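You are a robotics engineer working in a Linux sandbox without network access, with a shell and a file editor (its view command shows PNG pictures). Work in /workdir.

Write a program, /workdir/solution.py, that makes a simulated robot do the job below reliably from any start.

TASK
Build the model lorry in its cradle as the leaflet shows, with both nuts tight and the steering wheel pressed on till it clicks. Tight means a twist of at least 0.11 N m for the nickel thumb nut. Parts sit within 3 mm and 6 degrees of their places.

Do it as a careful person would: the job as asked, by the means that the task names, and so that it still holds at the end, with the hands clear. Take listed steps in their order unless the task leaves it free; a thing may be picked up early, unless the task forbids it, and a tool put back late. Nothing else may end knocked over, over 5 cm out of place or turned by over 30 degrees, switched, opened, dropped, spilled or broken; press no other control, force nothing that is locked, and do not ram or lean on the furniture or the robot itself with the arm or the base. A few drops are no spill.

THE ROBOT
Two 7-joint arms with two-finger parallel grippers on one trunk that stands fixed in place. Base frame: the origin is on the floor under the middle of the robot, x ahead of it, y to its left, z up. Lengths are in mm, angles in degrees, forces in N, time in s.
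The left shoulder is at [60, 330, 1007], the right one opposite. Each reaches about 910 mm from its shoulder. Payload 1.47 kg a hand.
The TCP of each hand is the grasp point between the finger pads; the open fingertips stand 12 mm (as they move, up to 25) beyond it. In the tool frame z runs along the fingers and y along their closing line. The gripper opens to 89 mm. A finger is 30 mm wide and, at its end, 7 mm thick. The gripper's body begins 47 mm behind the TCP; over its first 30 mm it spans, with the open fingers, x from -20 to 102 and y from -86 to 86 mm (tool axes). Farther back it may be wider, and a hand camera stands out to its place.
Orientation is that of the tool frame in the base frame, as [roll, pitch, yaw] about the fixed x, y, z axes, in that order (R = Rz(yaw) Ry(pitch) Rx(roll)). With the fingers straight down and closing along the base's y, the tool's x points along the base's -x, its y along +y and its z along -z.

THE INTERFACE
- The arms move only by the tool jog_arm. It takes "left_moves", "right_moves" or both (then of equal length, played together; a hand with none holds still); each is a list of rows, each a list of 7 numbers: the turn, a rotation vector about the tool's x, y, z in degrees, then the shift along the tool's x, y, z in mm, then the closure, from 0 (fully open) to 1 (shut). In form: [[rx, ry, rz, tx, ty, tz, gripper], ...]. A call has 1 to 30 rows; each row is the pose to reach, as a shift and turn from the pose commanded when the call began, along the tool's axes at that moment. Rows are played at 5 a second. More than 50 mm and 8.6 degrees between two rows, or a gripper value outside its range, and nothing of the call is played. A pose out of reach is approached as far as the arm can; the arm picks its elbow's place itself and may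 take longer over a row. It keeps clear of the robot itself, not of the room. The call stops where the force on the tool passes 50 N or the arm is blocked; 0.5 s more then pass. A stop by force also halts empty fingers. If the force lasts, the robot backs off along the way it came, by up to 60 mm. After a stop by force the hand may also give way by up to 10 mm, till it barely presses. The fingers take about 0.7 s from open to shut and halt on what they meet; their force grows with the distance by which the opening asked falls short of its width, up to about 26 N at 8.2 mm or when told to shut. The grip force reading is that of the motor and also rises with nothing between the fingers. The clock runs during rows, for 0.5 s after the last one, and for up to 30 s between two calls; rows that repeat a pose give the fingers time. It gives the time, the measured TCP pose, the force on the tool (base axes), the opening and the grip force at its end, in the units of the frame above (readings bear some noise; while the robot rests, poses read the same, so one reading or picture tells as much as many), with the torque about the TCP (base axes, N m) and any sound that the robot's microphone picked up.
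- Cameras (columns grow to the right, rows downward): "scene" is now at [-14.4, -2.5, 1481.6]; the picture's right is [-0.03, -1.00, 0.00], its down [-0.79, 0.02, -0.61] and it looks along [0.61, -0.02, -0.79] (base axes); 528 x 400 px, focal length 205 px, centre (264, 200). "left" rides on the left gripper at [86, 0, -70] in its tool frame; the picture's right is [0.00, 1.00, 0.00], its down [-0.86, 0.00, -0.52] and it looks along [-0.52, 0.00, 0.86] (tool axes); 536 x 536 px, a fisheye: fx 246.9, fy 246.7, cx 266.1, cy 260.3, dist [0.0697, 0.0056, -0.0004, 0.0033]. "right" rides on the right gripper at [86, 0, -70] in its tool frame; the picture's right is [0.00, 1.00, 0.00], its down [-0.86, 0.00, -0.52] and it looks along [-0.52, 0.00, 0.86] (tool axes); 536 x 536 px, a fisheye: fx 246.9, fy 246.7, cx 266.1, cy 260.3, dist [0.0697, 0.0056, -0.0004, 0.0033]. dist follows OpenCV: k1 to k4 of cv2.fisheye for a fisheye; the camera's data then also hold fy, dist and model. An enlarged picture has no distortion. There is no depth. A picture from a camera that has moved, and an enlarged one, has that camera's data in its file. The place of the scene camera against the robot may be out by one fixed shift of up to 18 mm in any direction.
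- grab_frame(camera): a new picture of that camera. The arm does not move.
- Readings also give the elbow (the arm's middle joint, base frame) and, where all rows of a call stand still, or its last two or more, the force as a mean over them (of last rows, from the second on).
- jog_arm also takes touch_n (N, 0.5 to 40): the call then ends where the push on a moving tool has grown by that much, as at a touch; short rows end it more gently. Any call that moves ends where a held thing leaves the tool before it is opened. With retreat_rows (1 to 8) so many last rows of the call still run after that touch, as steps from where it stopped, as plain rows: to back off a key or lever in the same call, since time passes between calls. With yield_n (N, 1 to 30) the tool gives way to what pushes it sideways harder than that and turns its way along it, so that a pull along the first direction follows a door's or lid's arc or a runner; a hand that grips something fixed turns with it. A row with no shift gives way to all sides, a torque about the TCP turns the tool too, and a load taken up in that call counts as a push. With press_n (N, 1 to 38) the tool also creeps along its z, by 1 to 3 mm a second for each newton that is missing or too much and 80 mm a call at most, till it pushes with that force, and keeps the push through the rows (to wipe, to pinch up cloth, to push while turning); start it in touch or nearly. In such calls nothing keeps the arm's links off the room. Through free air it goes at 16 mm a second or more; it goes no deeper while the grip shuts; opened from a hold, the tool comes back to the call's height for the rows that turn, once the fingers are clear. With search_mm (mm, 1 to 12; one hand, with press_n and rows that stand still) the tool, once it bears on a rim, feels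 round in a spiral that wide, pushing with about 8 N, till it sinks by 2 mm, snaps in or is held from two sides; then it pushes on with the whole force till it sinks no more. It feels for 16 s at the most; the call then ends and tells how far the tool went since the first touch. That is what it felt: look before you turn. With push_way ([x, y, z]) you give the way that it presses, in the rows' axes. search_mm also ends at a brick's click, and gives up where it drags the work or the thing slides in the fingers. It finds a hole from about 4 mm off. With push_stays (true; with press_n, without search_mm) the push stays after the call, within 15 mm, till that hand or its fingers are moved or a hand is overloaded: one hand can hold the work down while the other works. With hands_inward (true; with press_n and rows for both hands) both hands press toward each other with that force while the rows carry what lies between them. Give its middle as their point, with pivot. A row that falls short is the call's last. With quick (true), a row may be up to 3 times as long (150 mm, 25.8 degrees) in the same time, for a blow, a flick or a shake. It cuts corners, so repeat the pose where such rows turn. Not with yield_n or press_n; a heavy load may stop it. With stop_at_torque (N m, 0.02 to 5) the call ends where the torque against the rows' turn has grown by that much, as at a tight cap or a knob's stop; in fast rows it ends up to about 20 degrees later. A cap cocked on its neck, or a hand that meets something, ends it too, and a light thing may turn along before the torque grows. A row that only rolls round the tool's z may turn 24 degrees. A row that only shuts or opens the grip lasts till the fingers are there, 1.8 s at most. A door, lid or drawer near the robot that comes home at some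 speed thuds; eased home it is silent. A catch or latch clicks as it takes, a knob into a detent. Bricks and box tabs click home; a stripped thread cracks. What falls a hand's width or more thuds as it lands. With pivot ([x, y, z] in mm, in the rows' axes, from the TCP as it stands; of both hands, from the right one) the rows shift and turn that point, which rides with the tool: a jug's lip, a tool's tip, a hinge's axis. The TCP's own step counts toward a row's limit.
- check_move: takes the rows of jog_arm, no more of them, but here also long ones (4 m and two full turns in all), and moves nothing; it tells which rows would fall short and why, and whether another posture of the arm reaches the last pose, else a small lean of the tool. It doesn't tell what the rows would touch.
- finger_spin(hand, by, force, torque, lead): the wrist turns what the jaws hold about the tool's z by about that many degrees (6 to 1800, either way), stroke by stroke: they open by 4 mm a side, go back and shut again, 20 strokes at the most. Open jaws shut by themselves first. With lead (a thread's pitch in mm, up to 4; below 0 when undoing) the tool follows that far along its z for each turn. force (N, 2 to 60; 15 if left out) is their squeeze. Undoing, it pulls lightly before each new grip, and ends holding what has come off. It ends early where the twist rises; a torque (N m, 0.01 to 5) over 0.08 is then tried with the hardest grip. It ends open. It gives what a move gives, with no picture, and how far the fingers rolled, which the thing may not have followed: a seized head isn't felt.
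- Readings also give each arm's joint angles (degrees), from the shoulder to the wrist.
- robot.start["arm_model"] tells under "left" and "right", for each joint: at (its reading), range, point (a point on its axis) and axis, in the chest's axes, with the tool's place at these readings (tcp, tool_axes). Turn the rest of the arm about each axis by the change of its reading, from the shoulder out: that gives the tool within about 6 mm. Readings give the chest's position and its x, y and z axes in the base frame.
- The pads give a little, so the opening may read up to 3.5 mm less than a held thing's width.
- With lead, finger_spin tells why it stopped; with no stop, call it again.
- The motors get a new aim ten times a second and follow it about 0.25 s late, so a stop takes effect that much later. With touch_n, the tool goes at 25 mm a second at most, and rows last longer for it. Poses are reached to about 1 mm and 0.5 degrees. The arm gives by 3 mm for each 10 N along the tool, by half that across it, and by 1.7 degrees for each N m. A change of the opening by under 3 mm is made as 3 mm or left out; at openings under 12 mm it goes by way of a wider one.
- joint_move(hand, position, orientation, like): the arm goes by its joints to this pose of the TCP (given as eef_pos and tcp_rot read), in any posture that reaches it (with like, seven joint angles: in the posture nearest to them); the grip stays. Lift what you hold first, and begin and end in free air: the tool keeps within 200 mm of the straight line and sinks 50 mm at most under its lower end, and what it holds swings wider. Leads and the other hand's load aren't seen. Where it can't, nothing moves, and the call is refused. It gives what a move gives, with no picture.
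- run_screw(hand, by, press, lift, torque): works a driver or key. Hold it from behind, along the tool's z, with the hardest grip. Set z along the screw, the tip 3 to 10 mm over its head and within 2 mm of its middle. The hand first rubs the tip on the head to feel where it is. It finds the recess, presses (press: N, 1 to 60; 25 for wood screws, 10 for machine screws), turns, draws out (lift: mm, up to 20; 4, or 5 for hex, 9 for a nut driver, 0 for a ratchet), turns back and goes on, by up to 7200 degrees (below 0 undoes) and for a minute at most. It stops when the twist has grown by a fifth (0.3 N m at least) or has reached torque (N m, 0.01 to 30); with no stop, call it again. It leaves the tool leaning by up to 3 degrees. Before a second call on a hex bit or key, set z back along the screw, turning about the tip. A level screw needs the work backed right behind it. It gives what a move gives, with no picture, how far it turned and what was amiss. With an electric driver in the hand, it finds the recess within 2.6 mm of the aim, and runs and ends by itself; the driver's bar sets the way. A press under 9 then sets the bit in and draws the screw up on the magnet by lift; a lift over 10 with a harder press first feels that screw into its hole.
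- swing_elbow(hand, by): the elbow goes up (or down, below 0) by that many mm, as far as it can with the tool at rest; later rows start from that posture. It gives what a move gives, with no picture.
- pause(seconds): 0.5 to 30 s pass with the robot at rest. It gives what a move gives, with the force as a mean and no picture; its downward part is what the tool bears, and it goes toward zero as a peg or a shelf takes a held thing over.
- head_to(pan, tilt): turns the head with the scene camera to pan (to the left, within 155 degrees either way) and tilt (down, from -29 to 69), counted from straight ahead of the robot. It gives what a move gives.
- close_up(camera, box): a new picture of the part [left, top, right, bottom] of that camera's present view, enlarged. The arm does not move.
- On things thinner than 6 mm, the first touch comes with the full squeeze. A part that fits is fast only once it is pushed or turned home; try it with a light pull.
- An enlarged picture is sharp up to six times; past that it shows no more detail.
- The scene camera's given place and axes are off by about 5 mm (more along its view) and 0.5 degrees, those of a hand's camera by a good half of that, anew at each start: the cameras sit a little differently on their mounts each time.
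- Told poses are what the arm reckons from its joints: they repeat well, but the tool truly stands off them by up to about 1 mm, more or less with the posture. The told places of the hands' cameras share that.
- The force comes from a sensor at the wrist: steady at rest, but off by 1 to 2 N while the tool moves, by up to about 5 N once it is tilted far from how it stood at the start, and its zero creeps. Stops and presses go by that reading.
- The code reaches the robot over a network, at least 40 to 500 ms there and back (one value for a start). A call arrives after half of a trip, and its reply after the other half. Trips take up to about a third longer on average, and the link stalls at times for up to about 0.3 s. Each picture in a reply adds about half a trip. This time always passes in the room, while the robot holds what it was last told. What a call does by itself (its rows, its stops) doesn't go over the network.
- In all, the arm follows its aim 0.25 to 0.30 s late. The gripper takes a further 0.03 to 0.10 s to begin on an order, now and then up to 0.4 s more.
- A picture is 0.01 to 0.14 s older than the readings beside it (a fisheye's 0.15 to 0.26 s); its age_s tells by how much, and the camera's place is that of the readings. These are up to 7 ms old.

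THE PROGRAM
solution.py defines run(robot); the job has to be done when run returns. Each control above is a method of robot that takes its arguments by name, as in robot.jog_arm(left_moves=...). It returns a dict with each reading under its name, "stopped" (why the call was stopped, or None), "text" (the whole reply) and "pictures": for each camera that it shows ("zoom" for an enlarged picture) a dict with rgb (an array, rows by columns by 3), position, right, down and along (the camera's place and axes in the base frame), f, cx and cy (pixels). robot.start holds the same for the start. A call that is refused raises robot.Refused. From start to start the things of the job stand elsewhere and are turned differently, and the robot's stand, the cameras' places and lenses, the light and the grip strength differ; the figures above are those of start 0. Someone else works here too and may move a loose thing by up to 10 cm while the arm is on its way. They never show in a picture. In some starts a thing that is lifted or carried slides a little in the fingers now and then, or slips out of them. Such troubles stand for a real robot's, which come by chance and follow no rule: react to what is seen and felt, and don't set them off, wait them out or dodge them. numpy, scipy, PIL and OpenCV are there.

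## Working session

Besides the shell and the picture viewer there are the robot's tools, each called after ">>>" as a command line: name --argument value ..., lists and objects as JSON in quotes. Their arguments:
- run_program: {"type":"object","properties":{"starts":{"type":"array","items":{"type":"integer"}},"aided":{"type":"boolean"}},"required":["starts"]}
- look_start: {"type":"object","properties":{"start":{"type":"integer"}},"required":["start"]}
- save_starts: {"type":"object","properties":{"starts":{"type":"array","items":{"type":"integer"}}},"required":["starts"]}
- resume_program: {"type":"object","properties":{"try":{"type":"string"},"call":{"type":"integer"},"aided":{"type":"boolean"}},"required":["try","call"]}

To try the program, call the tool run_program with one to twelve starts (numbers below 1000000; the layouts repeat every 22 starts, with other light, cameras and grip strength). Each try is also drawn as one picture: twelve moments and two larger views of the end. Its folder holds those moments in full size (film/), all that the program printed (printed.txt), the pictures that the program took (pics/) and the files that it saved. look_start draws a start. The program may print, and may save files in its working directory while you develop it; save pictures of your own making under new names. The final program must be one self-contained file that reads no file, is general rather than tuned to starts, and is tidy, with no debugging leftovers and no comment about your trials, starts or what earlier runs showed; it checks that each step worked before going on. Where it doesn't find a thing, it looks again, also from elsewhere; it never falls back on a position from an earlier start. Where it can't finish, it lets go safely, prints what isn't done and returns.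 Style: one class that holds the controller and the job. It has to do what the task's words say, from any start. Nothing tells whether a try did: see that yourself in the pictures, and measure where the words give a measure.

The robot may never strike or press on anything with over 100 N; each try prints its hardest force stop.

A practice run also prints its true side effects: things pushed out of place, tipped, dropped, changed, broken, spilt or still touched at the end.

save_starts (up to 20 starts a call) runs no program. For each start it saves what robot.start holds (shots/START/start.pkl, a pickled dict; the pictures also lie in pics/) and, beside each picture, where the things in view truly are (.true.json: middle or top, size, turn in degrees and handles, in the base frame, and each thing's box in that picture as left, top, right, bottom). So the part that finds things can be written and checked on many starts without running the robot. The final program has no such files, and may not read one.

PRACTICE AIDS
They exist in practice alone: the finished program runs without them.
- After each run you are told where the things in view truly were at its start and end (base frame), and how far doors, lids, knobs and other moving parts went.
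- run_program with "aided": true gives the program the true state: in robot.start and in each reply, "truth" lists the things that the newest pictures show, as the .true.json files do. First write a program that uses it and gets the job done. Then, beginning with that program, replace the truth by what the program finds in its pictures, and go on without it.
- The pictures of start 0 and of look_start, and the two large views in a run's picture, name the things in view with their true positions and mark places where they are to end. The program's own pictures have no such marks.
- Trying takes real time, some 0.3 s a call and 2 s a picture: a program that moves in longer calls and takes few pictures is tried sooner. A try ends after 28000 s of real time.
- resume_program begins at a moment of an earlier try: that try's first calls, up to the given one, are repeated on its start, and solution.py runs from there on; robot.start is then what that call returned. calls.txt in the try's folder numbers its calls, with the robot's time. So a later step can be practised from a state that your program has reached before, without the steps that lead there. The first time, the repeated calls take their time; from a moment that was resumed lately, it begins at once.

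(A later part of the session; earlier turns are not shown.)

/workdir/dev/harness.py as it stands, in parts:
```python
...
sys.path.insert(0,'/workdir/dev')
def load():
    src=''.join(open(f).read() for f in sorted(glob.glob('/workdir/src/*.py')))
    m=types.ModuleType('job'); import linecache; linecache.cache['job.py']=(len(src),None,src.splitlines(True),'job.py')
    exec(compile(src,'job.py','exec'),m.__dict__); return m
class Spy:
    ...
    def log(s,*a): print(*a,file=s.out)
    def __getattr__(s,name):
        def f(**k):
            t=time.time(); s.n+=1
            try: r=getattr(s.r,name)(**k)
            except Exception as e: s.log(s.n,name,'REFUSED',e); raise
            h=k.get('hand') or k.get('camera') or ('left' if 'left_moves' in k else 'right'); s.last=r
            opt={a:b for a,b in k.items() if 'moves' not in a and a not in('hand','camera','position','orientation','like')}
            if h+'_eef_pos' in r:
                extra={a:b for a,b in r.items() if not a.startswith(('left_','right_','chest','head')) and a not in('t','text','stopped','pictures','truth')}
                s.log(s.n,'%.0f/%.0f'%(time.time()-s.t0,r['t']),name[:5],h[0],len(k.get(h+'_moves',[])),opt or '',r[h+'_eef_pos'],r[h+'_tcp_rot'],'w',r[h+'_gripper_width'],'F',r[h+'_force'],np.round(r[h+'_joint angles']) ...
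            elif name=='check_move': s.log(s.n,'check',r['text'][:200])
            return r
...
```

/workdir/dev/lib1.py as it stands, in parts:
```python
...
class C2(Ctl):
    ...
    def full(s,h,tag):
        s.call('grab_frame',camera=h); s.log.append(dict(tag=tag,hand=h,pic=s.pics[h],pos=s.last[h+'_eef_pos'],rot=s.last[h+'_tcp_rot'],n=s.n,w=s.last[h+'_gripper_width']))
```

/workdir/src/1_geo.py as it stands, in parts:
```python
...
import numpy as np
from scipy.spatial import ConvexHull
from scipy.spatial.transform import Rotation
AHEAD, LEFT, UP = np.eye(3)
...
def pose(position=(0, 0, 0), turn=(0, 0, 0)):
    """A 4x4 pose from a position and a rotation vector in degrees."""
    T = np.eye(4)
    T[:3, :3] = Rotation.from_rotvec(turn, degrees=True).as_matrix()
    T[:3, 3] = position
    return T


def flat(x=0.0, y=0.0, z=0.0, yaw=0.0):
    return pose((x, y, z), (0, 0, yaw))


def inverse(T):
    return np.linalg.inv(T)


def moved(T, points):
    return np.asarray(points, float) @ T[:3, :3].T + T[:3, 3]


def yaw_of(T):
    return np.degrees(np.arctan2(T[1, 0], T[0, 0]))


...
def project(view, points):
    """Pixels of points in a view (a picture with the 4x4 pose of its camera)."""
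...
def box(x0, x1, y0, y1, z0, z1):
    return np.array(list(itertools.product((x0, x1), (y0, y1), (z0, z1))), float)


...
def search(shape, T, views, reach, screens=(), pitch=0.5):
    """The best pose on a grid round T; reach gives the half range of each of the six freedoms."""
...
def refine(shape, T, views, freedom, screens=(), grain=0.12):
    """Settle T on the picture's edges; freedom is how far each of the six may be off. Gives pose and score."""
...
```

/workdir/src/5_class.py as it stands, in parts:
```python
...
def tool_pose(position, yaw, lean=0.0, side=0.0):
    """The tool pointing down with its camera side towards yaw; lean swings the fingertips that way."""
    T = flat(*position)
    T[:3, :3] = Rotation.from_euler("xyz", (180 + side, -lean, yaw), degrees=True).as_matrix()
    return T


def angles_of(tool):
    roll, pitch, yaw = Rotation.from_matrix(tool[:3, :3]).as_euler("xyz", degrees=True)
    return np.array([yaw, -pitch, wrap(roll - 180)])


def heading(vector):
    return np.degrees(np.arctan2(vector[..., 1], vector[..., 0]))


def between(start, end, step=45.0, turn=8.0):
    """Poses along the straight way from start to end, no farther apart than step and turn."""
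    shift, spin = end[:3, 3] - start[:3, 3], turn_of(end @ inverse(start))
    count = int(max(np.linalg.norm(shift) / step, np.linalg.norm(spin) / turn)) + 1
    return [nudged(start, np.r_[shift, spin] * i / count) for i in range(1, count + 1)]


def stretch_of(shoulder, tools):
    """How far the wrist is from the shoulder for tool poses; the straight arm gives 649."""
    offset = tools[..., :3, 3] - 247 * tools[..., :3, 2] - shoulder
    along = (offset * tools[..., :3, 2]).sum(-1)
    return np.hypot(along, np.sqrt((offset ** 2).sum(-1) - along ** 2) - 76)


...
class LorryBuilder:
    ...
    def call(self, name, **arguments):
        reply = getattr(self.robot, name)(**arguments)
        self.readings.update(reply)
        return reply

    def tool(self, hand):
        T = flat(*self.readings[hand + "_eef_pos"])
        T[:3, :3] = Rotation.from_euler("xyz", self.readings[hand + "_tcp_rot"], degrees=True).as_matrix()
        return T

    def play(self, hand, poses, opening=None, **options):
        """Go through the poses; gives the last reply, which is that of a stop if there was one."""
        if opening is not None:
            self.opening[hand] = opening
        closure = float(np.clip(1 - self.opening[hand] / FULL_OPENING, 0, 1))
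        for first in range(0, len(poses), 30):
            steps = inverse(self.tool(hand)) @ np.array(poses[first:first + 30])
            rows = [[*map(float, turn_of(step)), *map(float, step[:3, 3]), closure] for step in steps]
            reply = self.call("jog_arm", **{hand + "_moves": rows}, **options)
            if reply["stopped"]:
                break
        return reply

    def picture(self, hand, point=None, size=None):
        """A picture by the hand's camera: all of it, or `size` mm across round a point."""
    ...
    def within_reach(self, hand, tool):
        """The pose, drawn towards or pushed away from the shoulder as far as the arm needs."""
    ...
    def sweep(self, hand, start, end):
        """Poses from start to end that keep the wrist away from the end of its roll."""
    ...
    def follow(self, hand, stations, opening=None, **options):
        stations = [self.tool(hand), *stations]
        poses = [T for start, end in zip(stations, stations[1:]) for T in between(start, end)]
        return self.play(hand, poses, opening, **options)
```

View /workdir/m1.png

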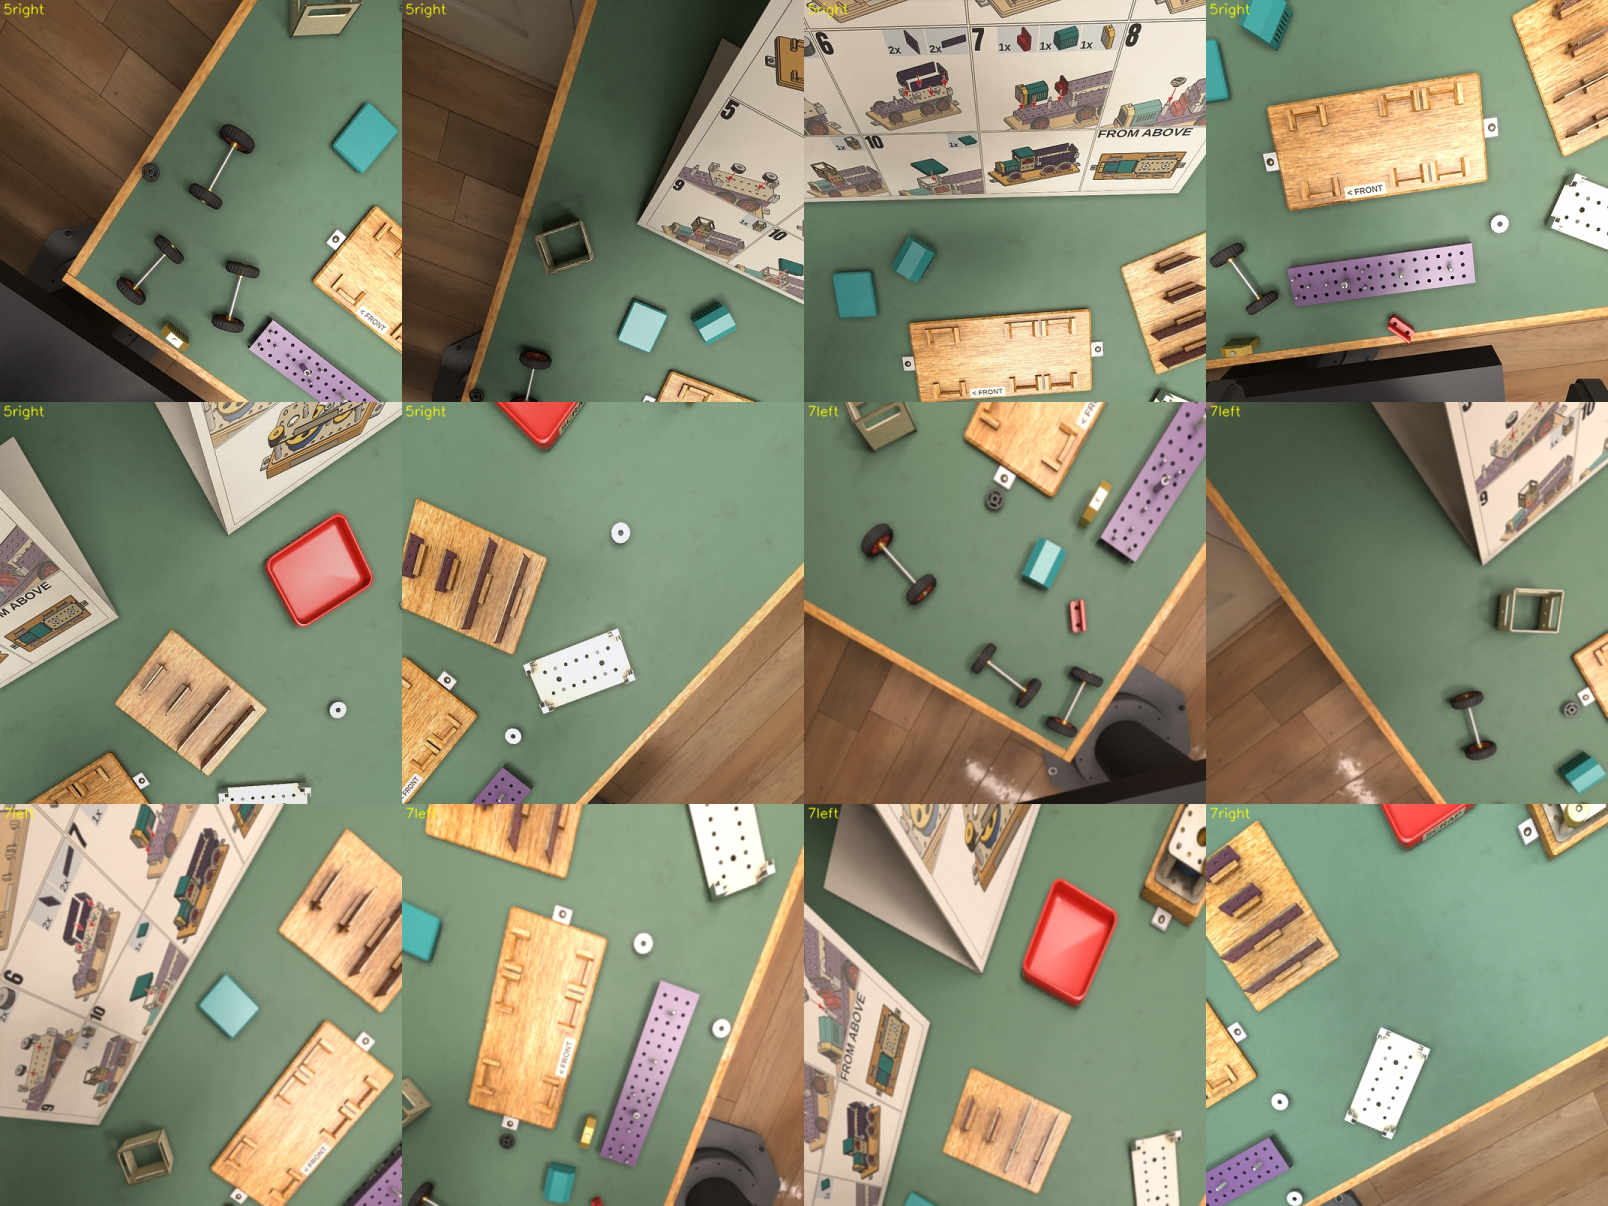

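```bash
cd /workdir; cat > src/3_see.py <<'EOF'


# ---------------------------------------------------------------- finding things in pictures

def lattice(xs, ys, z):
    return np.stack([*np.meshgrid(xs, ys), np.full((len(ys), len(xs)), float(z))], -1)


def sampled(view, image, points):
    """The values of an image that belongs to a view, at a 2-D array of points; 0 outside the picture."""
    pixels = project(view, points.reshape(-1, 3)).reshape(*points.shape[:2], 2)
    return cv2.remap(image, pixels.astype(np.float32), None, cv2.INTER_LINEAR)


def oblong_mask(half_length, half_width, yaw, size):
    x, y = moved(flat(yaw=-yaw), lattice(*[np.arange(-size, size + 1)] * 2, 0))[..., :2].transpose(2, 0, 1)
    return (np.clip(half_length - abs(x) + 0.5, 0, 1) * np.clip(half_width - abs(y) + 0.5, 0, 1)).astype(np.float32)


def spot_cradle(views, below):
    """The likeliest pose of a wooden oblong of the cradle's size on a green top, some way under a height."""
    xs, ys, best, found = np.arange(100, 1000, 5), np.arange(-800, 800, 5), 0, None
    evidence = []
    for view in views:
        hue, saturation, value = cv2.split(cv2.cvtColor(view.rgb, cv2.COLOR_RGB2HSV))
        wood = (hue > 8) & (hue < 26) & (saturation > 70) & (value > 90)
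        green = (hue > 45) & (hue < 90) & (saturation > 35) & (value > 40)
        evidence.append(wood.astype(np.float32) - green)
    for z in below - np.arange(150, 480, 15):
        plan = sum(sampled(view, image, lattice(xs, ys, z)) for view, image in zip(views, evidence))
        for yaw in range(0, 180, 6):
            inside = oblong_mask(108 / 5, 52 / 5, yaw, 28)
            ring = oblong_mask(120 / 5, 64 / 5, yaw, 28) - inside
            _, score, _, (i, j) = cv2.minMaxLoc(cv2.filter2D(plan, -1, inside / inside.sum() - ring / ring.sum()))
            if score > best:
                best, found = score, flat(xs[i], ys[j], z - 10, yaw)
    return found
EOF
cat > src/6_survey.py <<'EOF'

    # ------------------------------------------------------------ getting to know the place

    def fit_cradle(self, guess, views):
        """The cradle's pose and score, trying it both ways round."""
        fits = []
        for way in (guess, guess @ flat(yaw=180)):
            T, _ = search(CRADLE.shape, way, views, (8, 8, 10, 0, 0, 4), pitch=2)
            fits.append(refine(CRADLE.shape, T, views, (5, 5, 5, 0, 0, 3), grain=0.5))
        return max(fits, key=lambda fit: fit[1])

    def calibrate(self, hand):
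        """Find how the hand's camera really sits, from the cradle seen from four sides and one touch on it."""
        middle = moved(self.cradle, (0, 0, 10))
        bearing, corners, fits = heading(middle - self.shoulder[hand]), box(-108, 108, -52, 52, 0, 10), []
        for roll, height in ((-125, 110), (-40, 160), (40, 110), (125, 160)):
            yaw = bearing + roll
            T = self.within_reach(hand, tool_pose(middle + height * UP - 60 * flat(yaw=yaw)[:3, 0], yaw))
            self.follow(hand, self.sweep(hand, self.tool(hand), T) + [T])
            view = self.picture(hand, middle, 260)
            T, _ = search(CRADLE.shape, self.cradle, [view], (6, 6, 8, 0, 0, 2), pitch=1)
            for grain in (0.4, 0.2, 0.15):
                T, score = refine(CRADLE.shape, T, [view], (3, 3, 3, 1, 1, 1), grain=grain)
            LOG('calview', T[:3, 3].round(2), angles_of(T @ pose(turn=(180,0,0))).round(2), round(score, 2))
            if score > 0.25:
                fits.append((view.pose, moved(inverse(view.pose) @ T, corners)))
        above = tool_pose(middle + 45 * UP, bearing + 90)
        level = self.cradle[2, 3]
        if stretch_of(self.shoulder[hand], above) < 635:
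            self.follow(hand, self.sweep(hand, self.tool(hand), flat(z=60) @ above) + [above], 0)
            self.play(hand, between(self.tool(hand), flat(z=-35) @ self.tool(hand), 1.5), touch_n=2)
            self.call("pause", seconds=0.5)
            level = self.tool(hand)[2, 3] - 24.5 - 10
            self.follow(hand, [flat(z=120) @ above])

        def misfit(x):
            error, cradle = pose(x[:3], x[3:6]), flat(x[6], x[7], level, x[8])
            return np.r_[np.ravel([moved(camera @ error, seen) - moved(cradle, corners) for camera, seen in fits]),
                         x[:6] / (20, 20, 20, 3, 3, 3)]

        fit = least_squares(misfit, np.r_[np.zeros(6), self.cradle[:2, 3], yaw_of(self.cradle)])
        x = fit.x
        LOG('cal', hand, x.round(2), level, 'rms', fit.fun[:-6].reshape(-1, 3).std(0).round(2))
        self.mount_error[hand] = pose(x[:3], x[3:6])
        self.cradle = flat(x[6], x[7], level, x[8])
EOF
sed -i 's/^from scipy.spatial import ConvexHull/from scipy.optimize import least_squares\nfrom scipy.spatial import ConvexHull/' src/1_geo.py
cat > solution.py <<'EOF'
import sys; sys.path.insert(0,'/workdir/dev')
import harness,pickle,os,numpy as np
def run(robot):
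    J=harness.load(); spy=harness.Spy(robot); J.LOG=spy.log; b=J.LorryBuilder(spy)
    s=int(os.getcwd().split('start')[-1].split('_')[0])%22
    vs=list(b.lens.values()); C,sc=b.fit_cradle(J.spot_cradle(vs,1050),vs); spy.log('cradle',C[:3,3],J.yaw_of(C),sc); b.cradle=C
    def park(h):
        az=20 if h=='left' else -60; p=b.shoulder[h]+J.flat(yaw=az)[:3,0]*300; p[2]=1100
        return J.tool_pose(p,az)
    for h in J.HANDS:
        T=b.tool(h); T[2,3]=max(T[2,3],1100)
        b.follow(h,[T]+b.sweep(h,T,park(h)))
    views=[]
    if C[:2,1]@C[:2,3]>0: C=C@J.flat(yaw=180)
    tiles=[J.moved(C,[x,y,10]) for x,y in((245,70),(245,-210),(-15,-150),(-15,80),(-275,-130),(-275,100))]
    for h in sorted(J.HANDS,key=lambda k:np.linalg.norm(C[:3,3]-b.shoulder[k])):
        mine=[p for p in tiles if min(J.HANDS,key=lambda k:np.linalg.norm(p-b.shoulder[k]))==h]
        for p in mine:
            az=J.heading(p-b.shoulder[h]); T=J.tool_pose(p+350*J.UP-65*J.flat(yaw=az)[:3,0],az,15); T=b.within_reach(h,T)
            b.follow(h,b.sweep(h,b.tool(h),T)+[T])
            views.append((h,b.picture(h),b.picture(h,p,400)))
        T=b.within_reach(h,J.tool_pose(J.moved(C,[0,80,350]),J.heading(C[:3,3]-b.shoulder[h])-100)); b.follow(h,b.sweep(h,b.tool(h),T))
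        b.calibrate(h)
        T=b.tool(h); T[2,3]=1000; b.follow(h,[T]+b.sweep(h,T,park(h)),89)
    for h,f,z in views: f.pose=f.pose@b.mount_error[h]; z.pose=z.pose@b.mount_error[h]
    pickle.dump((views,b.cradle),open(f'/workdir/dev/survey{s}.pkl','wb'))
EOF
```

```text
(no output)
```

>>> run_program --starts '[7,9]'

```text
start 7: the program crashed; ended at 94 s after 46 calls; force stops 0; side effects: none; picture: runs/009_start7/film.png
truly, at the start (base frame, mm): wheel set middle [353.0, 255.0, 759.0], turned 128.0 degrees; wheel set middle [306.0, 188.0, 759.0], turned -129.0 degrees; wheel set middle [491.0, 334.0, 759.0], turned -63.0 degrees; lorry chassis middle [518.0, 41.0, 767.0], turned -46.0 degrees; brass radiator middle [495.0, 127.0, 757.0], turned -135.0 degrees; teal bonnet middle [455.0, 189.0, 755.0], turned -41.0 degrees; red seat middle [395.0, 165.0, 753.0], turned -96.0 degrees; cream cab middle [623.0, 307.0, 769.0], turned -172.0 degrees; teal cab roof middle [769.0, 189.0, 747.0], turned -52.0 degrees; load bed middle [698.0, -134.0, 753.0], turned -8.0 degrees; side board middle [789.0, -1.0, 758.0], turned -44.0 degrees; side board middle [814.0, 25.0, 758.0], turned -44.0 degrees; end board middle [839.0, 51.0, 758.0], turned -44.0 degrees; end board middle [863.0, 77.0, 758.0], turned -44.0 degrees; steering wheel middle [528.0, 222.0, 744.0], turned -168.0 degrees; nickel thumb nut middle [529.0, -57.0, 745.0], turned 92.0 degrees
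truly, at the end (base frame, mm): wheel set middle [353.0, 255.0, 759.0], turned 128.0 degrees; wheel set middle [306.0, 188.0, 759.0], turned -129.0 degrees; wheel set middle [491.0, 334.0, 759.0], turned -63.0 degrees; lorry chassis middle [518.0, 41.0, 767.0], turned -46.0 degrees; brass radiator middle [495.0, 127.0, 757.0], turned -135.0 degrees; teal bonnet middle [455.0, 189.0, 755.0], turned -41.0 degrees; red seat middle [395.0, 165.0, 753.0], turned -96.0 degrees; cream cab middle [623.0, 307.0, 769.0], turned -172.0 degrees; teal cab roof middle [769.0, 189.0, 747.0], turned -52.0 degrees; load bed middle [698.0, -134.0, 753.0], turned -8.0 degrees; side board middle [789.0, -1.0, 758.0], turned -44.0 degrees; side board middle [814.0, 25.0, 758.0], turned -44.0 degrees; end board middle [839.0, 51.0, 758.0], turned -44.0 degrees; end board middle [863.0, 77.0, 758.0], turned -44.0 degrees; steering wheel middle [528.0, 222.0, 744.0], turned -168.0 degrees; nickel thumb nut middle [529.0, -57.0, 745.0], turned 92.0 degrees
Traceback (most recent call last):
  File "solution.py", line 24, in run
    T=b.tool(h); T[2,3]=1000; b.follow(h,[T]+b.sweep(h,T,park(h)),89)
                              ~~~~~~~~^^^^^^^^^^^^^^^^^^^^^^^^^^^^^^^
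  File "job.py", line 601, in follow
    return self.play(hand, poses, opening, **options)
           ~~~~~~~~~^^^^^^^^^^^^^^^^^^^^^^^^^^^^^^^^^
  File "job.py", line 554, in play
    reply = self.call("jog_arm", **{hand + "_moves": rows}, **options)
  File "job.py", line 537, in call
    reply = getattr(self.robot, name)(**arguments)
  File "/workdir/dev/harness.py", line 14, in f
    try: r=getattr(s.r,name)(**k)
           ~~~~~~~~~~~~~~~~~^^^^^
Refused: row 1 steps farther than a row can; nothing moved

start 9: the program ran to its end; ended at 77 s after 44 calls; force stops 0; side effects: none; picture: runs/009_start9/film.png
truly, at the start (base frame, mm): wheel set middle [329.0, -51.0, 759.0], turned -93.0 degrees; wheel set middle [264.0, -189.0, 759.0], turned 4.0 degrees; wheel set middle [529.0, -299.0, 759.0], turned -94.0 degrees; lorry chassis middle [307.0, -411.0, 767.0], turned 45.0 degrees; brass radiator middle [306.0, -251.0, 757.0], turned 96.0 degrees; teal bonnet middle [373.0, -152.0, 755.0], turned -87.0 degrees; red seat middle [508.0, -174.0, 753.0], turned 113.0 degrees; cream cab middle [584.0, -104.0, 769.0], turned 130.0 degrees; teal cab roof middle [517.0, -378.0, 747.0], turned 174.0 degrees; load bed middle [287.0, -608.0, 753.0], turned 53.0 degrees; side board middle [415.0, -573.0, 758.0], turned -90.0 degrees; side board middle [451.0, -573.0, 758.0], turned -90.0 degrees; end board middle [487.0, -573.0, 758.0], turned -90.0 degrees; end board middle [523.0, -573.0, 758.0], turned -90.0 degrees; steering wheel middle [548.0, -482.0, 744.0], turned -124.0 degrees; nickel thumb nut middle [573.0, -676.0, 745.0], turned 71.0 degrees
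truly, at the end (base frame, mm): wheel set middle [329.0, -51.0, 759.0], turned -93.0 degrees; wheel set middle [264.0, -189.0, 759.0], turned 4.0 degrees; wheel set middle [529.0, -299.0, 759.0], turned -94.0 degrees; lorry chassis middle [307.0, -411.0, 767.0], turned 45.0 degrees; brass radiator middle [306.0, -251.0, 757.0], turned 96.0 degrees; teal bonnet middle [373.0, -152.0, 755.0], turned -87.0 degrees; red seat middle [508.0, -174.0, 753.0], turned 113.0 degrees; cream cab middle [584.0, -104.0, 769.0], turned 130.0 degrees; teal cab roof middle [517.0, -378.0, 747.0], turned 174.0 degrees; load bed middle [287.0, -608.0, 753.0], turned 53.0 degrees; side board middle [415.0, -573.0, 758.0], turned -90.0 degrees; side board middle [451.0, -573.0, 758.0], turned -90.0 degrees; end board middle [487.0, -573.0, 758.0], turned -90.0 degrees; end board middle [523.0, -573.0, 758.0], turned -90.0 degrees; steering wheel middle [548.0, -482.0, 744.0], turned -124.0 degrees; nickel thumb nut middle [573.0, -676.0, 745.0], turned 71.0 degrees
```

```bash
cd /workdir; grep -hE "^cal|^cradle|touch|pause|REF|out of" runs/009_*/log.txt | cut -c1-230; tail -qn1 runs/009_*/log.txt | cut -c1-40
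```

```text
cradle [630.94067302 125.31337496 733.79726648] 135.0147732348501 0.3073199306628987
calview [628.12 128.7  738.  ] [ 1.3519e+02  2.0000e-02 -5.7000e-01] 0.51
calview [624.95 127.41 738.22] [1.3512e+02 8.0000e-02 9.0000e-02] 0.54
calview [625.92 124.04 738.2 ] [135.17  -0.23   0.78] 0.53
calview [629.9  124.05 738.41] [135.16  -0.48   0.34] 0.53
29 23/60 jog_a l 24 {'touch_n': 2} [630.3, 125.9, 775.1] [-179.7, -0.1, 70.5] w 0.0 F [0.0, -0.3, 0.6] [39, 42, -24, 93, 21, 50, 78] stopped in row 12 (left hand): the force on the tool changed by as muc {"left joints allow a turn
30 23/62 pause r 0 {'seconds': 0.5} [210.9, -590.2, 1100.2] [-179.8, 0.2, -59.5] w 88.8 F [0.2, 0.4, -0.2] [-39, -35, -14, 125, -8, 89, 9]  
cal left [-1.2700e+00  3.6000e-01 -2.7600e+00  3.1000e-01  2.2000e-01 -7.4000e-01
calview [629.5  130.83 735.45] [ 1.3519e+02  7.0000e-02 -5.2000e-01] 0.52
calview [621.89 129.44 735.69] [135.25   0.26   0.33] 0.62
calview [622.44 122.07 735.97] [ 1.3528e+02 -6.0000e-02  8.5000e-01] 0.55
calview [630.14 121.36 735.43] [135.28  -0.37  -0.22] 0.51
cal right [ 2.9500e+00 -2.6000e-01 -6.3000e+00  3.1000e-01  3.0000e-02  2.1000e-01
45 36/94 jog_a r 30  [622.2, 64.8, 976.6] [180.0, -0.1, 163.8] w 88.8 F [0.0, 0.1, -0.4] [27, 62, 40, 25, -34, 98, -122]  {'right hand out of reach, approached as far as the arm can': 'row 2 (row 2: the arm is stretched; short by 
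46 jog_arm REFUSED row 1 steps farther than a row can; nothing moved
cradle [ 431.63583302 -361.38299755  736.61263085] 90.08696954411718 0.38584289534837934
calview [ 436.72 -357.9   738.12] [90.14 -0.31 -0.33] 0.6
calview [ 435.59 -351.14  737.69] [9.008e+01 3.000e-02 8.000e-02] 0.66
calview [ 428.98 -362.39  739.15] [90.37  0.22 -1.51] 0.34
calview [ 427.85 -357.56  738.16] [90.09 -0.23  0.26] 0.65
31 22/50 jog_a r 24 {'touch_n': 2} [431.6, -361.2, 774.2] [-179.7, 0.1, 85.4] w 0.0 F [0.2, -0.2, 0.1] [-16, 5, 11, 149, -2, 27, -88] stopped in row 14 (right hand): the force on the tool changed by as mu {"right joints allow a tu
32 22/51 pause r 0 {'seconds': 0.5} [431.6, -361.2, 774.3] [-179.7, 0.1, 85.4] w 0.0 F [0.4, -0.1, 0.0] [-16, 5, 11, 149, -2, 26, -88]  
cal right [   2.64   -2.56   -3.06   -0.52   -1.17    3.05  432.68 -357.6    86.95] 739.8 rms [1.7  3.62 1.23]
calview [ 434.37 -354.56  743.54] [90.13 -0.22  0.18] 0.45
calview [ 434.12 -354.8   744.5 ] [90.15 -0.12 -0.83] 0.38
calview [ 433.98 -354.11  743.1 ] [ 9.007e+01 -1.000e-01  6.000e-02] 0.43
calview [ 433.46 -353.67  742.8 ] [ 9.006e+01  6.000e-02 -1.600e-01] 0.51
cal left [ 8.0000e-02 -2.3800e+00  3.0200e+00 -1.5000e-01 -8.0000e-02  5.4000e-01
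44 32/77 jog_a l 21  [353.1, -297.8, 962.2] [179.9, 0.0, 63.4] w 88.8 F [-0.2, 0.1, -0.2] [67, 62, -10, 23, 9, 95, 127]  {'left hand out of reach, approached as far as the arm can': 'row 2 (row 2: the arm is stretched; short by 7.
46 jog_arm REFUSED row 1 steps farther t
44 32/77 jog_a l 21  [353.1, -297.8, 962
```

```bash
cd /workdir; tail -n 12 runs/009_start7/log.txt | grep -v "^cal" | cut -c1-420 | sed 's/{.*joints allow.*//' ; grep -h "out of reach" runs/009_start9/log.txt | cut -c1-600; tail -n 3 runs/009_start7/calls.txt | cut -c1-300
```

```text
37 28/78 jog_a r 7  [574.7, 141.8, 860.3] [-179.9, -0.1, -85.8] w 88.8 F [0.5, 0.3, -0.4] [37, 56, 12, 50, -10, 74, 132]  
39 30/82 jog_a r 13  [568.2, 126.7, 911.4] [-179.8, -0.1, -1.3] w 88.8 F [0.3, 0.2, -0.3] [30, 51, 24, 54, -19, 78, 51]  
41 32/86 jog_a r 12  [615.3, 67.6, 859.5] [-180.0, 0.3, 78.7] w 88.8 F [0.2, 0.4, -0.2] [17, 56, 36, 58, -31, 74, -30]  
43 34/91 jog_a r 13  [624.4, 66.1, 911.4] [179.9, 0.0, 164.0] w 88.8 F [-0.1, 0.3, -0.3] [16, 59, 46, 48, -38, 85, -116]  
  6.2661e+02  1.2588e+02  1.3508e+02] 740.6 rms [0.06 0.07 0.44]
45 36/94 jog_a r 30  [622.2, 64.8, 976.6] [180.0, -0.1, 163.8] w 88.8 F [0.0, 0.1, -0.4] [27, 62, 40, 25, -34, 98, -122]  
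46 jog_arm REFUSED row 1 steps farther than a row can; nothing moved
44 32/77 jog_a l 21  [353.1, -297.8, 962.2] [179.9, 0.0, 63.4] w 88.8 F [-0.2, 0.1, -0.2] [67, 62, -10, 23, 9, 95, 127]  {'left hand out of reach, approached as far as the arm can': 'row 2 (row 2: the arm is stretched; short by 7.0 mm and 0.0 degrees)', "left joints allow a turn about the tool's z of": [310.0, -50.0]}
43 90.6 s jog_arm
44 91.0 s close_up
45 93.9 s jog_arm
```

```bash
cd /workdir; python3 - <<'EOF'
s=open('src/5_class.py').read()
s=s.replace('''            if reply["stopped"]:
                break
        return reply''','''            if reply["stopped"] or any("out of reach" in key for key in reply):
                return False
        return True''').replace('"""Go through the poses; gives the last reply, which is that of a stop if there was one."""','"""Go through the poses; tells whether the hand got to the last one."""')
open('src/5_class.py','w').write(s)
s=open('src/6_survey.py').read()
s=s.replace("(6, 6, 8, 0, 0, 2), pitch=1)","(12, 12, 10, 0, 0, 2), pitch=1.5)").replace("(0.4, 0.2, 0.15)","(0.5, 0.25, 0.15)").replace("yaw_of(self.cradle)])","yaw_of(self.cradle)], loss=\"cauchy\", f_scale=0.7)")
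open('src/6_survey.py','w').write(s)
s=open('solution.py').read()
s=s.replace("T[2,3]=1000; b.follow","T[2,3]=1000; T=b.within_reach(h,T); b.follow")
open('solution.py','w').write(s)
s=open('dev/harness.py').read()
s=s.replace("and a not in('t',","and 'joints allow' not in a and a not in('t',").replace("def load():","np.set_printoptions(suppress=True,linewidth=250,precision=2)\ndef load():").replace("else 'right'); s.last","else 'right' if 'right_moves' in k else getattr(s,'h','right')); s.h=h; s.last")
open('dev/harness.py','w').write(s)
EOF
```

```text
(no output)
```

>>> run_program --starts '[5,6,7,12,20,2,15,17]'

```text
start 5: the program ran to its end; ended at 89 s after 44 calls; force stops 0; side effects: none; picture: runs/010_start5/film.png
truly, at the start (base frame, mm): wheel set middle [411.0, -91.0, 759.0], turned -84.0 degrees; wheel set middle [281.0, -92.0, 759.0], turned -97.0 degrees; wheel set middle [315.0, -186.0, 759.0], turned -67.0 degrees; lorry chassis middle [298.0, -337.0, 767.0], turned -90.0 degrees; brass radiator middle [237.0, -159.0, 757.0], turned 176.0 degrees; teal bonnet middle [558.0, -267.0, 755.0], turned -37.0 degrees; red seat middle [231.0, -348.0, 753.0], turned 135.0 degrees; cream cab middle [578.0, -78.0, 769.0], turned -141.0 degrees; teal cab roof middle [523.0, -192.0, 747.0], turned -92.0 degrees; load bed middle [324.0, -582.0, 753.0], turned -118.0 degrees; side board middle [427.0, -591.0, 758.0], turned -72.0 degrees; side board middle [461.0, -580.0, 758.0], turned -72.0 degrees; end board middle [495.0, -568.0, 758.0], turned -72.0 degrees; end board middle [529.0, -557.0, 758.0], turned -72.0 degrees; steering wheel middle [365.0, -33.0, 744.0], turned -117.0 degrees; nickel thumb nut middle [384.0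, -717.0, 745.0], turned 180.0 degrees
truly, at the end (base frame, mm): wheel set middle [411.0, -91.0, 759.0], turned -84.0 degrees; wheel set middle [281.0, -92.0, 759.0], turned -97.0 degrees; wheel set middle [315.0, -186.0, 759.0], turned -67.0 degrees; lorry chassis middle [298.0, -337.0, 767.0], turned -90.0 degrees; brass radiator middle [237.0, -159.0, 757.0], turned 176.0 degrees; teal bonnet middle [558.0, -267.0, 755.0], turned -37.0 degrees; red seat middle [231.0, -348.0, 753.0], turned 135.0 degrees; cream cab middle [578.0, -78.0, 769.0], turned -141.0 degrees; teal cab roof middle [523.0, -192.0, 747.0], turned -92.0 degrees; load bed middle [324.0, -582.0, 753.0], turned -118.0 degrees; side board middle [427.0, -591.0, 758.0], turned -72.0 degrees; side board middle [461.0, -580.0, 758.0], turned -72.0 degrees; end board middle [495.0, -568.0, 758.0], turned -72.0 degrees; end board middle [529.0, -557.0, 758.0], turned -72.0 degrees; steering wheel middle [365.0, -33.0, 744.0], turned -117.0 degrees; nickel thumb nut middle [384.0, -717.0, 745.0], turned 180.0 degrees

start 6: the program ran to its end; ended at 111 s after 49 calls; force stops 0; side effects: none; picture: runs/010_start6/film.png
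truly, at the start (base frame, mm): wheel set middle [490.0, 214.0, 759.0], turned 95.0 degrees; wheel set middle [577.0, 287.0, 759.0], turned -13.0 degrees; wheel set middle [502.0, 43.0, 759.0], turned -49.0 degrees; lorry chassis middle [703.0, 88.0, 768.0], turned -56.0 degrees; brass radiator middle [594.0, 176.0, 757.0], turned -72.0 degrees; teal bonnet middle [540.0, -169.0, 755.0], turned -50.0 degrees; red seat middle [665.0, 282.0, 753.0], turned 41.0 degrees; cream cab middle [734.0, 245.0, 769.0], turned 155.0 degrees; teal cab roof middle [827.0, 262.0, 747.0], turned -23.0 degrees; load bed middle [532.0, -324.0, 753.0], turned -138.0 degrees; side board middle [631.0, -206.0, 758.0], turned -96.0 degrees; side board middle [667.0, -209.0, 758.0], turned -96.0 degrees; end board middle [703.0, -213.0, 758.0], turned -96.0 degrees; end board middle [739.0, -217.0, 758.0], turned -96.0 degrees; steering wheel middle [718.0, -98.0, 744.0], turned 37.0 degrees; nickel thumb nut middle [809.0, -69.0, 745.0], turned -119.0 degrees
truly, at the end (base frame, mm): wheel set middle [490.0, 214.0, 759.0], turned 95.0 degrees; wheel set middle [577.0, 287.0, 759.0], turned -13.0 degrees; wheel set middle [502.0, 43.0, 759.0], turned -49.0 degrees; lorry chassis middle [703.0, 88.0, 768.0], turned -56.0 degrees; brass radiator middle [594.0, 176.0, 757.0], turned -72.0 degrees; teal bonnet middle [540.0, -169.0, 755.0], turned -50.0 degrees; red seat middle [665.0, 282.0, 753.0], turned 41.0 degrees; cream cab middle [734.0, 245.0, 769.0], turned 155.0 degrees; teal cab roof middle [827.0, 262.0, 747.0], turned -23.0 degrees; load bed middle [532.0, -324.0, 753.0], turned -138.0 degrees; side board middle [631.0, -206.0, 758.0], turned -96.0 degrees; side board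 middle [667.0, -209.0, 758.0], turned -96.0 degrees; end board middle [703.0, -213.0, 758.0], turned -96.0 degrees; end board middle [739.0, -217.0, 758.0], turned -96.0 degrees; steering wheel middle [718.0, -98.0, 744.0], turned 37.0 degrees; nickel thumb nut middle [809.0, -69.0, 745.0], turned -119.0 degrees

start 7: the program ran to its end; ended at 101 s after 46 calls; force stops 0; side effects: none; picture: runs/010_start7/film.png
truly, at the start (base frame, mm): wheel set middle [353.0, 255.0, 759.0], turned 128.0 degrees; wheel set middle [306.0, 188.0, 759.0], turned -129.0 degrees; wheel set middle [491.0, 334.0, 759.0], turned -63.0 degrees; lorry chassis middle [518.0, 41.0, 767.0], turned -46.0 degrees; brass radiator middle [495.0, 127.0, 757.0], turned -135.0 degrees; teal bonnet middle [455.0, 189.0, 755.0], turned -41.0 degrees; red seat middle [395.0, 165.0, 753.0], turned -96.0 degrees; cream cab middle [623.0, 307.0, 769.0], turned -172.0 degrees; teal cab roof middle [769.0, 189.0, 747.0], turned -52.0 degrees; load bed middle [698.0, -134.0, 753.0], turned -8.0 degrees; side board middle [789.0, -1.0, 758.0], turned -44.0 degrees; side board middle [814.0, 25.0, 758.0], turned -44.0 degrees; end board middle [839.0, 51.0, 758.0], turned -44.0 degrees; end board middle [863.0, 77.0, 758.0], turned -44.0 degrees; steering wheel middle [528.0, 222.0, 744.0], turned -168.0 degrees; nickel thumb nut middle [529.0, -57.0, 745.0], turned 92.0 degrees
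truly, at the end (base frame, mm): wheel set middle [353.0, 255.0, 759.0], turned 128.0 degrees; wheel set middle [306.0, 188.0, 759.0], turned -129.0 degrees; wheel set middle [491.0, 334.0, 759.0], turned -63.0 degrees; lorry chassis middle [518.0, 41.0, 767.0], turned -46.0 degrees; brass radiator middle [495.0, 127.0, 757.0], turned -135.0 degrees; teal bonnet middle [455.0, 189.0, 755.0], turned -41.0 degrees; red seat middle [395.0, 165.0, 753.0], turned -96.0 degrees; cream cab middle [623.0, 307.0, 769.0], turned -172.0 degrees; teal cab roof middle [769.0, 189.0, 747.0], turned -52.0 degrees; load bed middle [698.0, -134.0, 753.0], turned -8.0 degrees; side board middle [789.0, -1.0, 758.0], turned -44.0 degrees; side board middle [814.0, 25.0, 758.0], turned -44.0 degrees; end board middle [839.0, 51.0, 758.0], turned -44.0 degrees; end board middle [863.0, 77.0, 758.0], turned -44.0 degrees; steering wheel middle [528.0, 222.0, 744.0], turned -168.0 degrees; nickel thumb nut middle [529.0, -57.0, 745.0], turned 92.0 degrees

start 12: the program ran to its end; ended at 100 s after 49 calls; force stops 0; side effects: none; picture: runs/010_start12/film.png
truly, at the start (base frame, mm): wheel set middle [360.0, 33.0, 759.0], turned -158.0 degrees; wheel set middle [495.0, 72.0, 759.0], turned -42.0 degrees; wheel set middle [433.0, 89.0, 759.0], turned -130.0 degrees; lorry chassis middle [486.0, -80.0, 767.0], turned -45.0 degrees; brass radiator middle [584.0, -79.0, 757.0], turned -67.0 degrees; teal bonnet middle [726.0, 56.0, 755.0], turned 63.0 degrees; red seat middle [606.0, 179.0, 753.0], turned 33.0 degrees; cream cab middle [578.0, 333.0, 769.0], turned 102.0 degrees; teal cab roof middle [542.0, 218.0, 747.0], turned -131.0 degrees; load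 bed middle [734.0, -256.0, 753.0], turned -71.0 degrees; side board middle [782.0, -149.0, 758.0], turned -47.0 degrees; side board middle [808.0, -124.0, 758.0], turned -47.0 degrees; end board middle [835.0, -99.0, 758.0], turned -47.0 degrees; end board middle [861.0, -75.0, 758.0], turned -47.0 degrees; steering wheel middle [676.0, 140.0, 744.0], turned -20.0 degrees; nickel thumb nut middle [641.0, -133.0, 745.0], turned 142.0 degrees
truly, at the end (base frame, mm): wheel set middle [360.0, 33.0, 759.0], turned -158.0 degrees; wheel set middle [495.0, 72.0, 759.0], turned -42.0 degrees; wheel set middle [433.0, 89.0, 759.0], turned -130.0 degrees; lorry chassis middle [486.0, -80.0, 767.0], turned -45.0 degrees; brass radiator middle [584.0, -79.0, 757.0], turned -67.0 degrees; teal bonnet middle [726.0, 56.0, 755.0], turned 63.0 degrees; red seat middle [606.0, 179.0, 753.0], turned 33.0 degrees; cream cab middle [578.0, 333.0, 769.0], turned 102.0 degrees; teal cab roof middle [542.0, 218.0, 747.0], turned -131.0 degrees; load bed middle [734.0, -256.0, 753.0], turned -71.0 degrees; side board middle [782.0, -149.0, 758.0], turned -47.0 degrees; side board middle [808.0, -124.0, 758.0], turned -47.0 degrees; end board middle [835.0, -99.0, 758.0], turned -47.0 degrees; end board middle [861.0, -75.0, 758.0], turned -47.0 degrees; steering wheel middle [676.0, 140.0, 744.0], turned -20.0 degrees; nickel thumb nut middle [641.0, -133.0, 745.0], turned 142.0 degrees

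start 20: the program ran to its end; ended at 115 s after 49 calls; force stops 0; side effects: none; picture: runs/010_start20/film.png
truly, at the start (base frame, mm): wheel set middle [399.0, 263.0, 759.0], turned -141.0 degrees; wheel set middle [467.0, 116.0, 759.0], turned -81.0 degrees; wheel set middle [644.0, -81.0, 759.0], turned 28.0 degrees; lorry chassis middle [392.0, -51.0, 767.0], turned -108.0 degrees; brass radiator middle [589.0, 143.0, 757.0], turned -85.0 degrees; teal bonnet middle [659.0, 128.0, 755.0], turned -167.0 degrees; red seat middle [595.0, 273.0, 753.0], turned 82.0 degrees; cream cab middle [504.0, 228.0, 769.0], turned -135.0 degrees; teal cab roof middle [833.0, 180.0, 747.0], turned -101.0 degrees; load bed middle [392.0, -232.0, 753.0], turned -90.0 degrees; side board middle [527.0, -230.0, 758.0], turned -99.0 degrees; side board middle [563.0, -236.0, 758.0], turned -99.0 degrees; end board middle [598.0, -241.0, 758.0], turned -99.0 degrees; end board middle [634.0, -247.0, 758.0], turned -99.0 degrees; steering wheel middle [566.0, 180.0, 744.0], turned -142.0 degrees; nickel thumb nut middle [629.0, 63.0, 745.0], turned -87.0 degrees
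truly, at the end (base frame, mm): wheel set middle [399.0, 263.0, 759.0], turned -141.0 degrees; wheel set middle [467.0, 116.0, 759.0], turned -81.0 degrees; wheel set middle [644.0, -81.0, 759.0], turned 28.0 degrees; lorry chassis middle [392.0, -51.0, 767.0], turned -108.0 degrees; brass radiator middle [589.0, 143.0, 757.0], turned -85.0 degrees; teal bonnet middle [659.0, 128.0, 755.0], turned -167.0 degrees; red seat middle [595.0, 273.0, 753.0], turned 82.0 degrees; cream cab middle [504.0, 228.0, 769.0], turned -135.0 degrees; teal cab roof middle [833.0, 180.0, 747.0], turned -101.0 degrees; load bed middle [392.0, -232.0, 753.0], turned -90.0 degrees; side board middle [527.0, -230.0, 758.0], turned -99.0 degrees; side board middle [563.0, -236.0, 758.0], turned -99.0 degrees; end board middle [598.0, -241.0, 758.0], turned -99.0 degrees; end board middle [634.0, -247.0, 758.0], turned -99.0 degrees; steering wheel middle [566.0, 180.0, 744.0], turned -142.0 degrees; nickel thumb nut middle [629.0, 63.0, 745.0], turned -87.0 degrees

start 2: the program ran to its end; ended at 82 s after 44 calls; force stops 0; side effects: none; picture: runs/010_start2/film.png
truly, at the start (base frame, mm): wheel set middle [294.0, -47.0, 759.0], turned 19.0 degrees; wheel set middle [381.0, 11.0, 759.0], turned 98.0 degrees; wheel set middle [542.0, -229.0, 759.0], turned -173.0 degrees; lorry chassis middle [292.0, -315.0, 767.0], turned -123.0 degrees; brass radiator middle [347.0, -138.0, 757.0], turned 110.0 degrees; teal bonnet middle [405.0, -148.0, 755.0], turned 70.0 degrees; red seat middle [720.0, -87.0, 753.0], turned -109.0 degrees; cream cab middle [523.0, -91.0, 769.0], turned -20.0 degrees; teal cab roof middle [453.0, -59.0, 747.0], turned 8.0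 degrees; load bed middle [328.0, -656.0, 753.0], turned 19.0 degrees; side board middle [447.0, -569.0, 758.0], turned -93.0 degrees; side board middle [483.0, -571.0, 758.0], turned -93.0 degrees; end board middle [519.0, -572.0, 758.0], turned -93.0 degrees; end board middle [555.0, -574.0, 758.0], turned -93.0 degrees; steering wheel middle [362.0, -72.0, 744.0], turned 131.0 degrees; nickel thumb nut middle [299.0, -441.0, 745.0], turned 120.0 degrees
truly, at the end (base frame, mm): wheel set middle [294.0, -47.0, 759.0], turned 19.0 degrees; wheel set middle [381.0, 11.0, 759.0], turned 98.0 degrees; wheel set middle [542.0, -229.0, 759.0], turned -173.0 degrees; lorry chassis middle [292.0, -315.0, 767.0], turned -123.0 degrees; brass radiator middle [347.0, -138.0, 757.0], turned 110.0 degrees; teal bonnet middle [405.0, -148.0, 755.0], turned 70.0 degrees; red seat middle [720.0, -87.0, 753.0], turned -109.0 degrees; cream cab middle [523.0, -91.0, 769.0], turned -20.0 degrees; teal cab roof middle [453.0, -59.0, 747.0], turned 8.0 degrees; load bed middle [328.0, -656.0, 753.0], turned 19.0 degrees; side board middle [447.0, -569.0, 758.0], turned -93.0 degrees; side board middle [483.0, -571.0, 758.0], turned -93.0 degrees; end board middle [519.0, -572.0, 758.0], turned -93.0 degrees; end board middle [555.0, -574.0, 758.0], turned -93.0 degrees; steering wheel middle [362.0, -72.0, 744.0], turned 131.0 degrees; nickel thumb nut middle [299.0, -441.0, 745.0], turned 120.0 degrees

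start 15: the program ran to its end; ended at 92 s after 49 calls; force stops 0; side effects: none; picture: runs/010_start15/film.png
truly, at the start (base frame, mm): wheel set middle [360.0, 145.0, 759.0], turned -16.0 degrees; wheel set middle [291.0, 273.0, 759.0], turned 95.0 degrees; wheel set middle [370.0, -102.0, 759.0], turned 22.0 degrees; lorry chassis middle [280.0, 3.0, 767.0], turned -83.0 degrees; brass radiator middle [528.0, 190.0, 757.0], turned -17.0 degrees; teal bonnet middle [456.0, 267.0, 755.0], turned 176.0 degrees; red seat middle [531.0, 251.0, 753.0], turned 162.0 degrees; cream cab middle [479.0, 171.0, 769.0], turned -174.0 degrees; teal cab roof middle [544.0, -72.0, 747.0], turned 5.0 degrees; load bed middle [318.0, -227.0, 753.0], turned 15.0 degrees; side board middle [416.0, -225.0, 758.0], turned -88.0 degrees; side board middle [452.0, -224.0, 758.0], turned -88.0 degrees; end board middle [488.0, -222.0, 758.0], turned -88.0 degrees; end board middle [524.0, -221.0, 758.0], turned -88.0 degrees; steering wheel middle [566.0, 96.0, 744.0], turned -61.0 degrees; nickel thumb nut middle [614.0, -277.0, 745.0], turned 58.0 degrees
truly, at the end (base frame, mm): wheel set middle [360.0, 145.0, 759.0], turned -16.0 degrees; wheel set middle [291.0, 273.0, 759.0], turned 95.0 degrees; wheel set middle [370.0, -102.0, 759.0], turned 22.0 degrees; lorry chassis middle [280.0, 3.0, 767.0], turned -83.0 degrees; brass radiator middle [528.0, 190.0, 757.0], turned -17.0 degrees; teal bonnet middle [456.0, 267.0, 755.0], turned 176.0 degrees; red seat middle [531.0, 251.0, 753.0], turned 162.0 degrees; cream cab middle [479.0, 171.0, 769.0], turned -174.0 degrees; teal cab roof middle [544.0, -72.0, 747.0], turned 5.0 degrees; load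 bed middle [318.0, -227.0, 753.0], turned 15.0 degrees; side board middle [416.0, -225.0, 758.0], turned -88.0 degrees; side board middle [452.0, -224.0, 758.0], turned -88.0 degrees; end board middle [488.0, -222.0, 758.0], turned -88.0 degrees; end board middle [524.0, -221.0, 758.0], turned -88.0 degrees; steering wheel middle [566.0, 96.0, 744.0], turned -61.0 degrees; nickel thumb nut middle [614.0, -277.0, 745.0], turned 58.0 degrees

start 17: the program ran to its end; ended at 118 s after 49 calls; force stops 0; side effects: none; picture: runs/010_start17/film.png
truly, at the start (base frame, mm): wheel set middle [531.0, 126.0, 759.0], turned 31.0 degrees; wheel set middle [307.0, 15.0, 759.0], turned -149.0 degrees; wheel set middle [348.0, -96.0, 759.0], turned 46.0 degrees; lorry chassis middle [501.0, -163.0, 767.0], turned -77.0 degrees; brass radiator middle [539.0, 189.0, 757.0], turned 47.0 degrees; teal bonnet middle [531.0, 296.0, 755.0], turned -111.0 degrees; red seat middle [469.0, 168.0, 753.0], turned 29.0 degrees; cream cab middle [393.0, 46.0, 769.0], turned -21.0 degrees; teal cab roof middle [715.0, 5.0, 747.0], turned 174.0 degrees; load bed middle [766.0, -400.0, 753.0], turned -110.0 degrees; side board middle [774.0, -203.0, 758.0], turned -40.0 degrees; side board middle [797.0, -175.0, 758.0], turned -40.0 degrees; end board middle [820.0, -147.0, 758.0], turned -40.0 degrees; end board middle [843.0, -120.0, 758.0], turned -40.0 degrees; steering wheel middle [633.0, 105.0, 744.0], turned 72.0 degrees; nickel thumb nut middle [697.0, -325.0, 745.0], turned -148.0 degrees
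truly, at the end (base frame, mm): wheel set middle [531.0, 126.0, 759.0], turned 31.0 degrees; wheel set middle [307.0, 15.0, 759.0], turned -149.0 degrees; wheel set middle [348.0, -96.0, 759.0], turned 46.0 degrees; lorry chassis middle [501.0, -163.0, 767.0], turned -77.0 degrees; brass radiator middle [539.0, 189.0, 757.0], turned 47.0 degrees; teal bonnet middle [531.0, 296.0, 755.0], turned -111.0 degrees; red seat middle [469.0, 168.0, 753.0], turned 29.0 degrees; cream cab middle [393.0, 46.0, 769.0], turned -21.0 degrees; teal cab roof middle [715.0, 5.0, 747.0], turned 174.0 degrees; load bed middle [766.0, -400.0, 753.0], turned -110.0 degrees; side board middle [774.0, -203.0, 758.0], turned -40.0 degrees; side board middle [797.0, -175.0, 758.0], turned -40.0 degrees; end board middle [820.0, -147.0, 758.0], turned -40.0 degrees; end board middle [843.0, -120.0, 758.0], turned -40.0 degrees; steering wheel middle [633.0, 105.0, 744.0], turned 72.0 degrees; nickel thumb nut middle [697.0, -325.0, 745.0], turned -148.0 degrees
```

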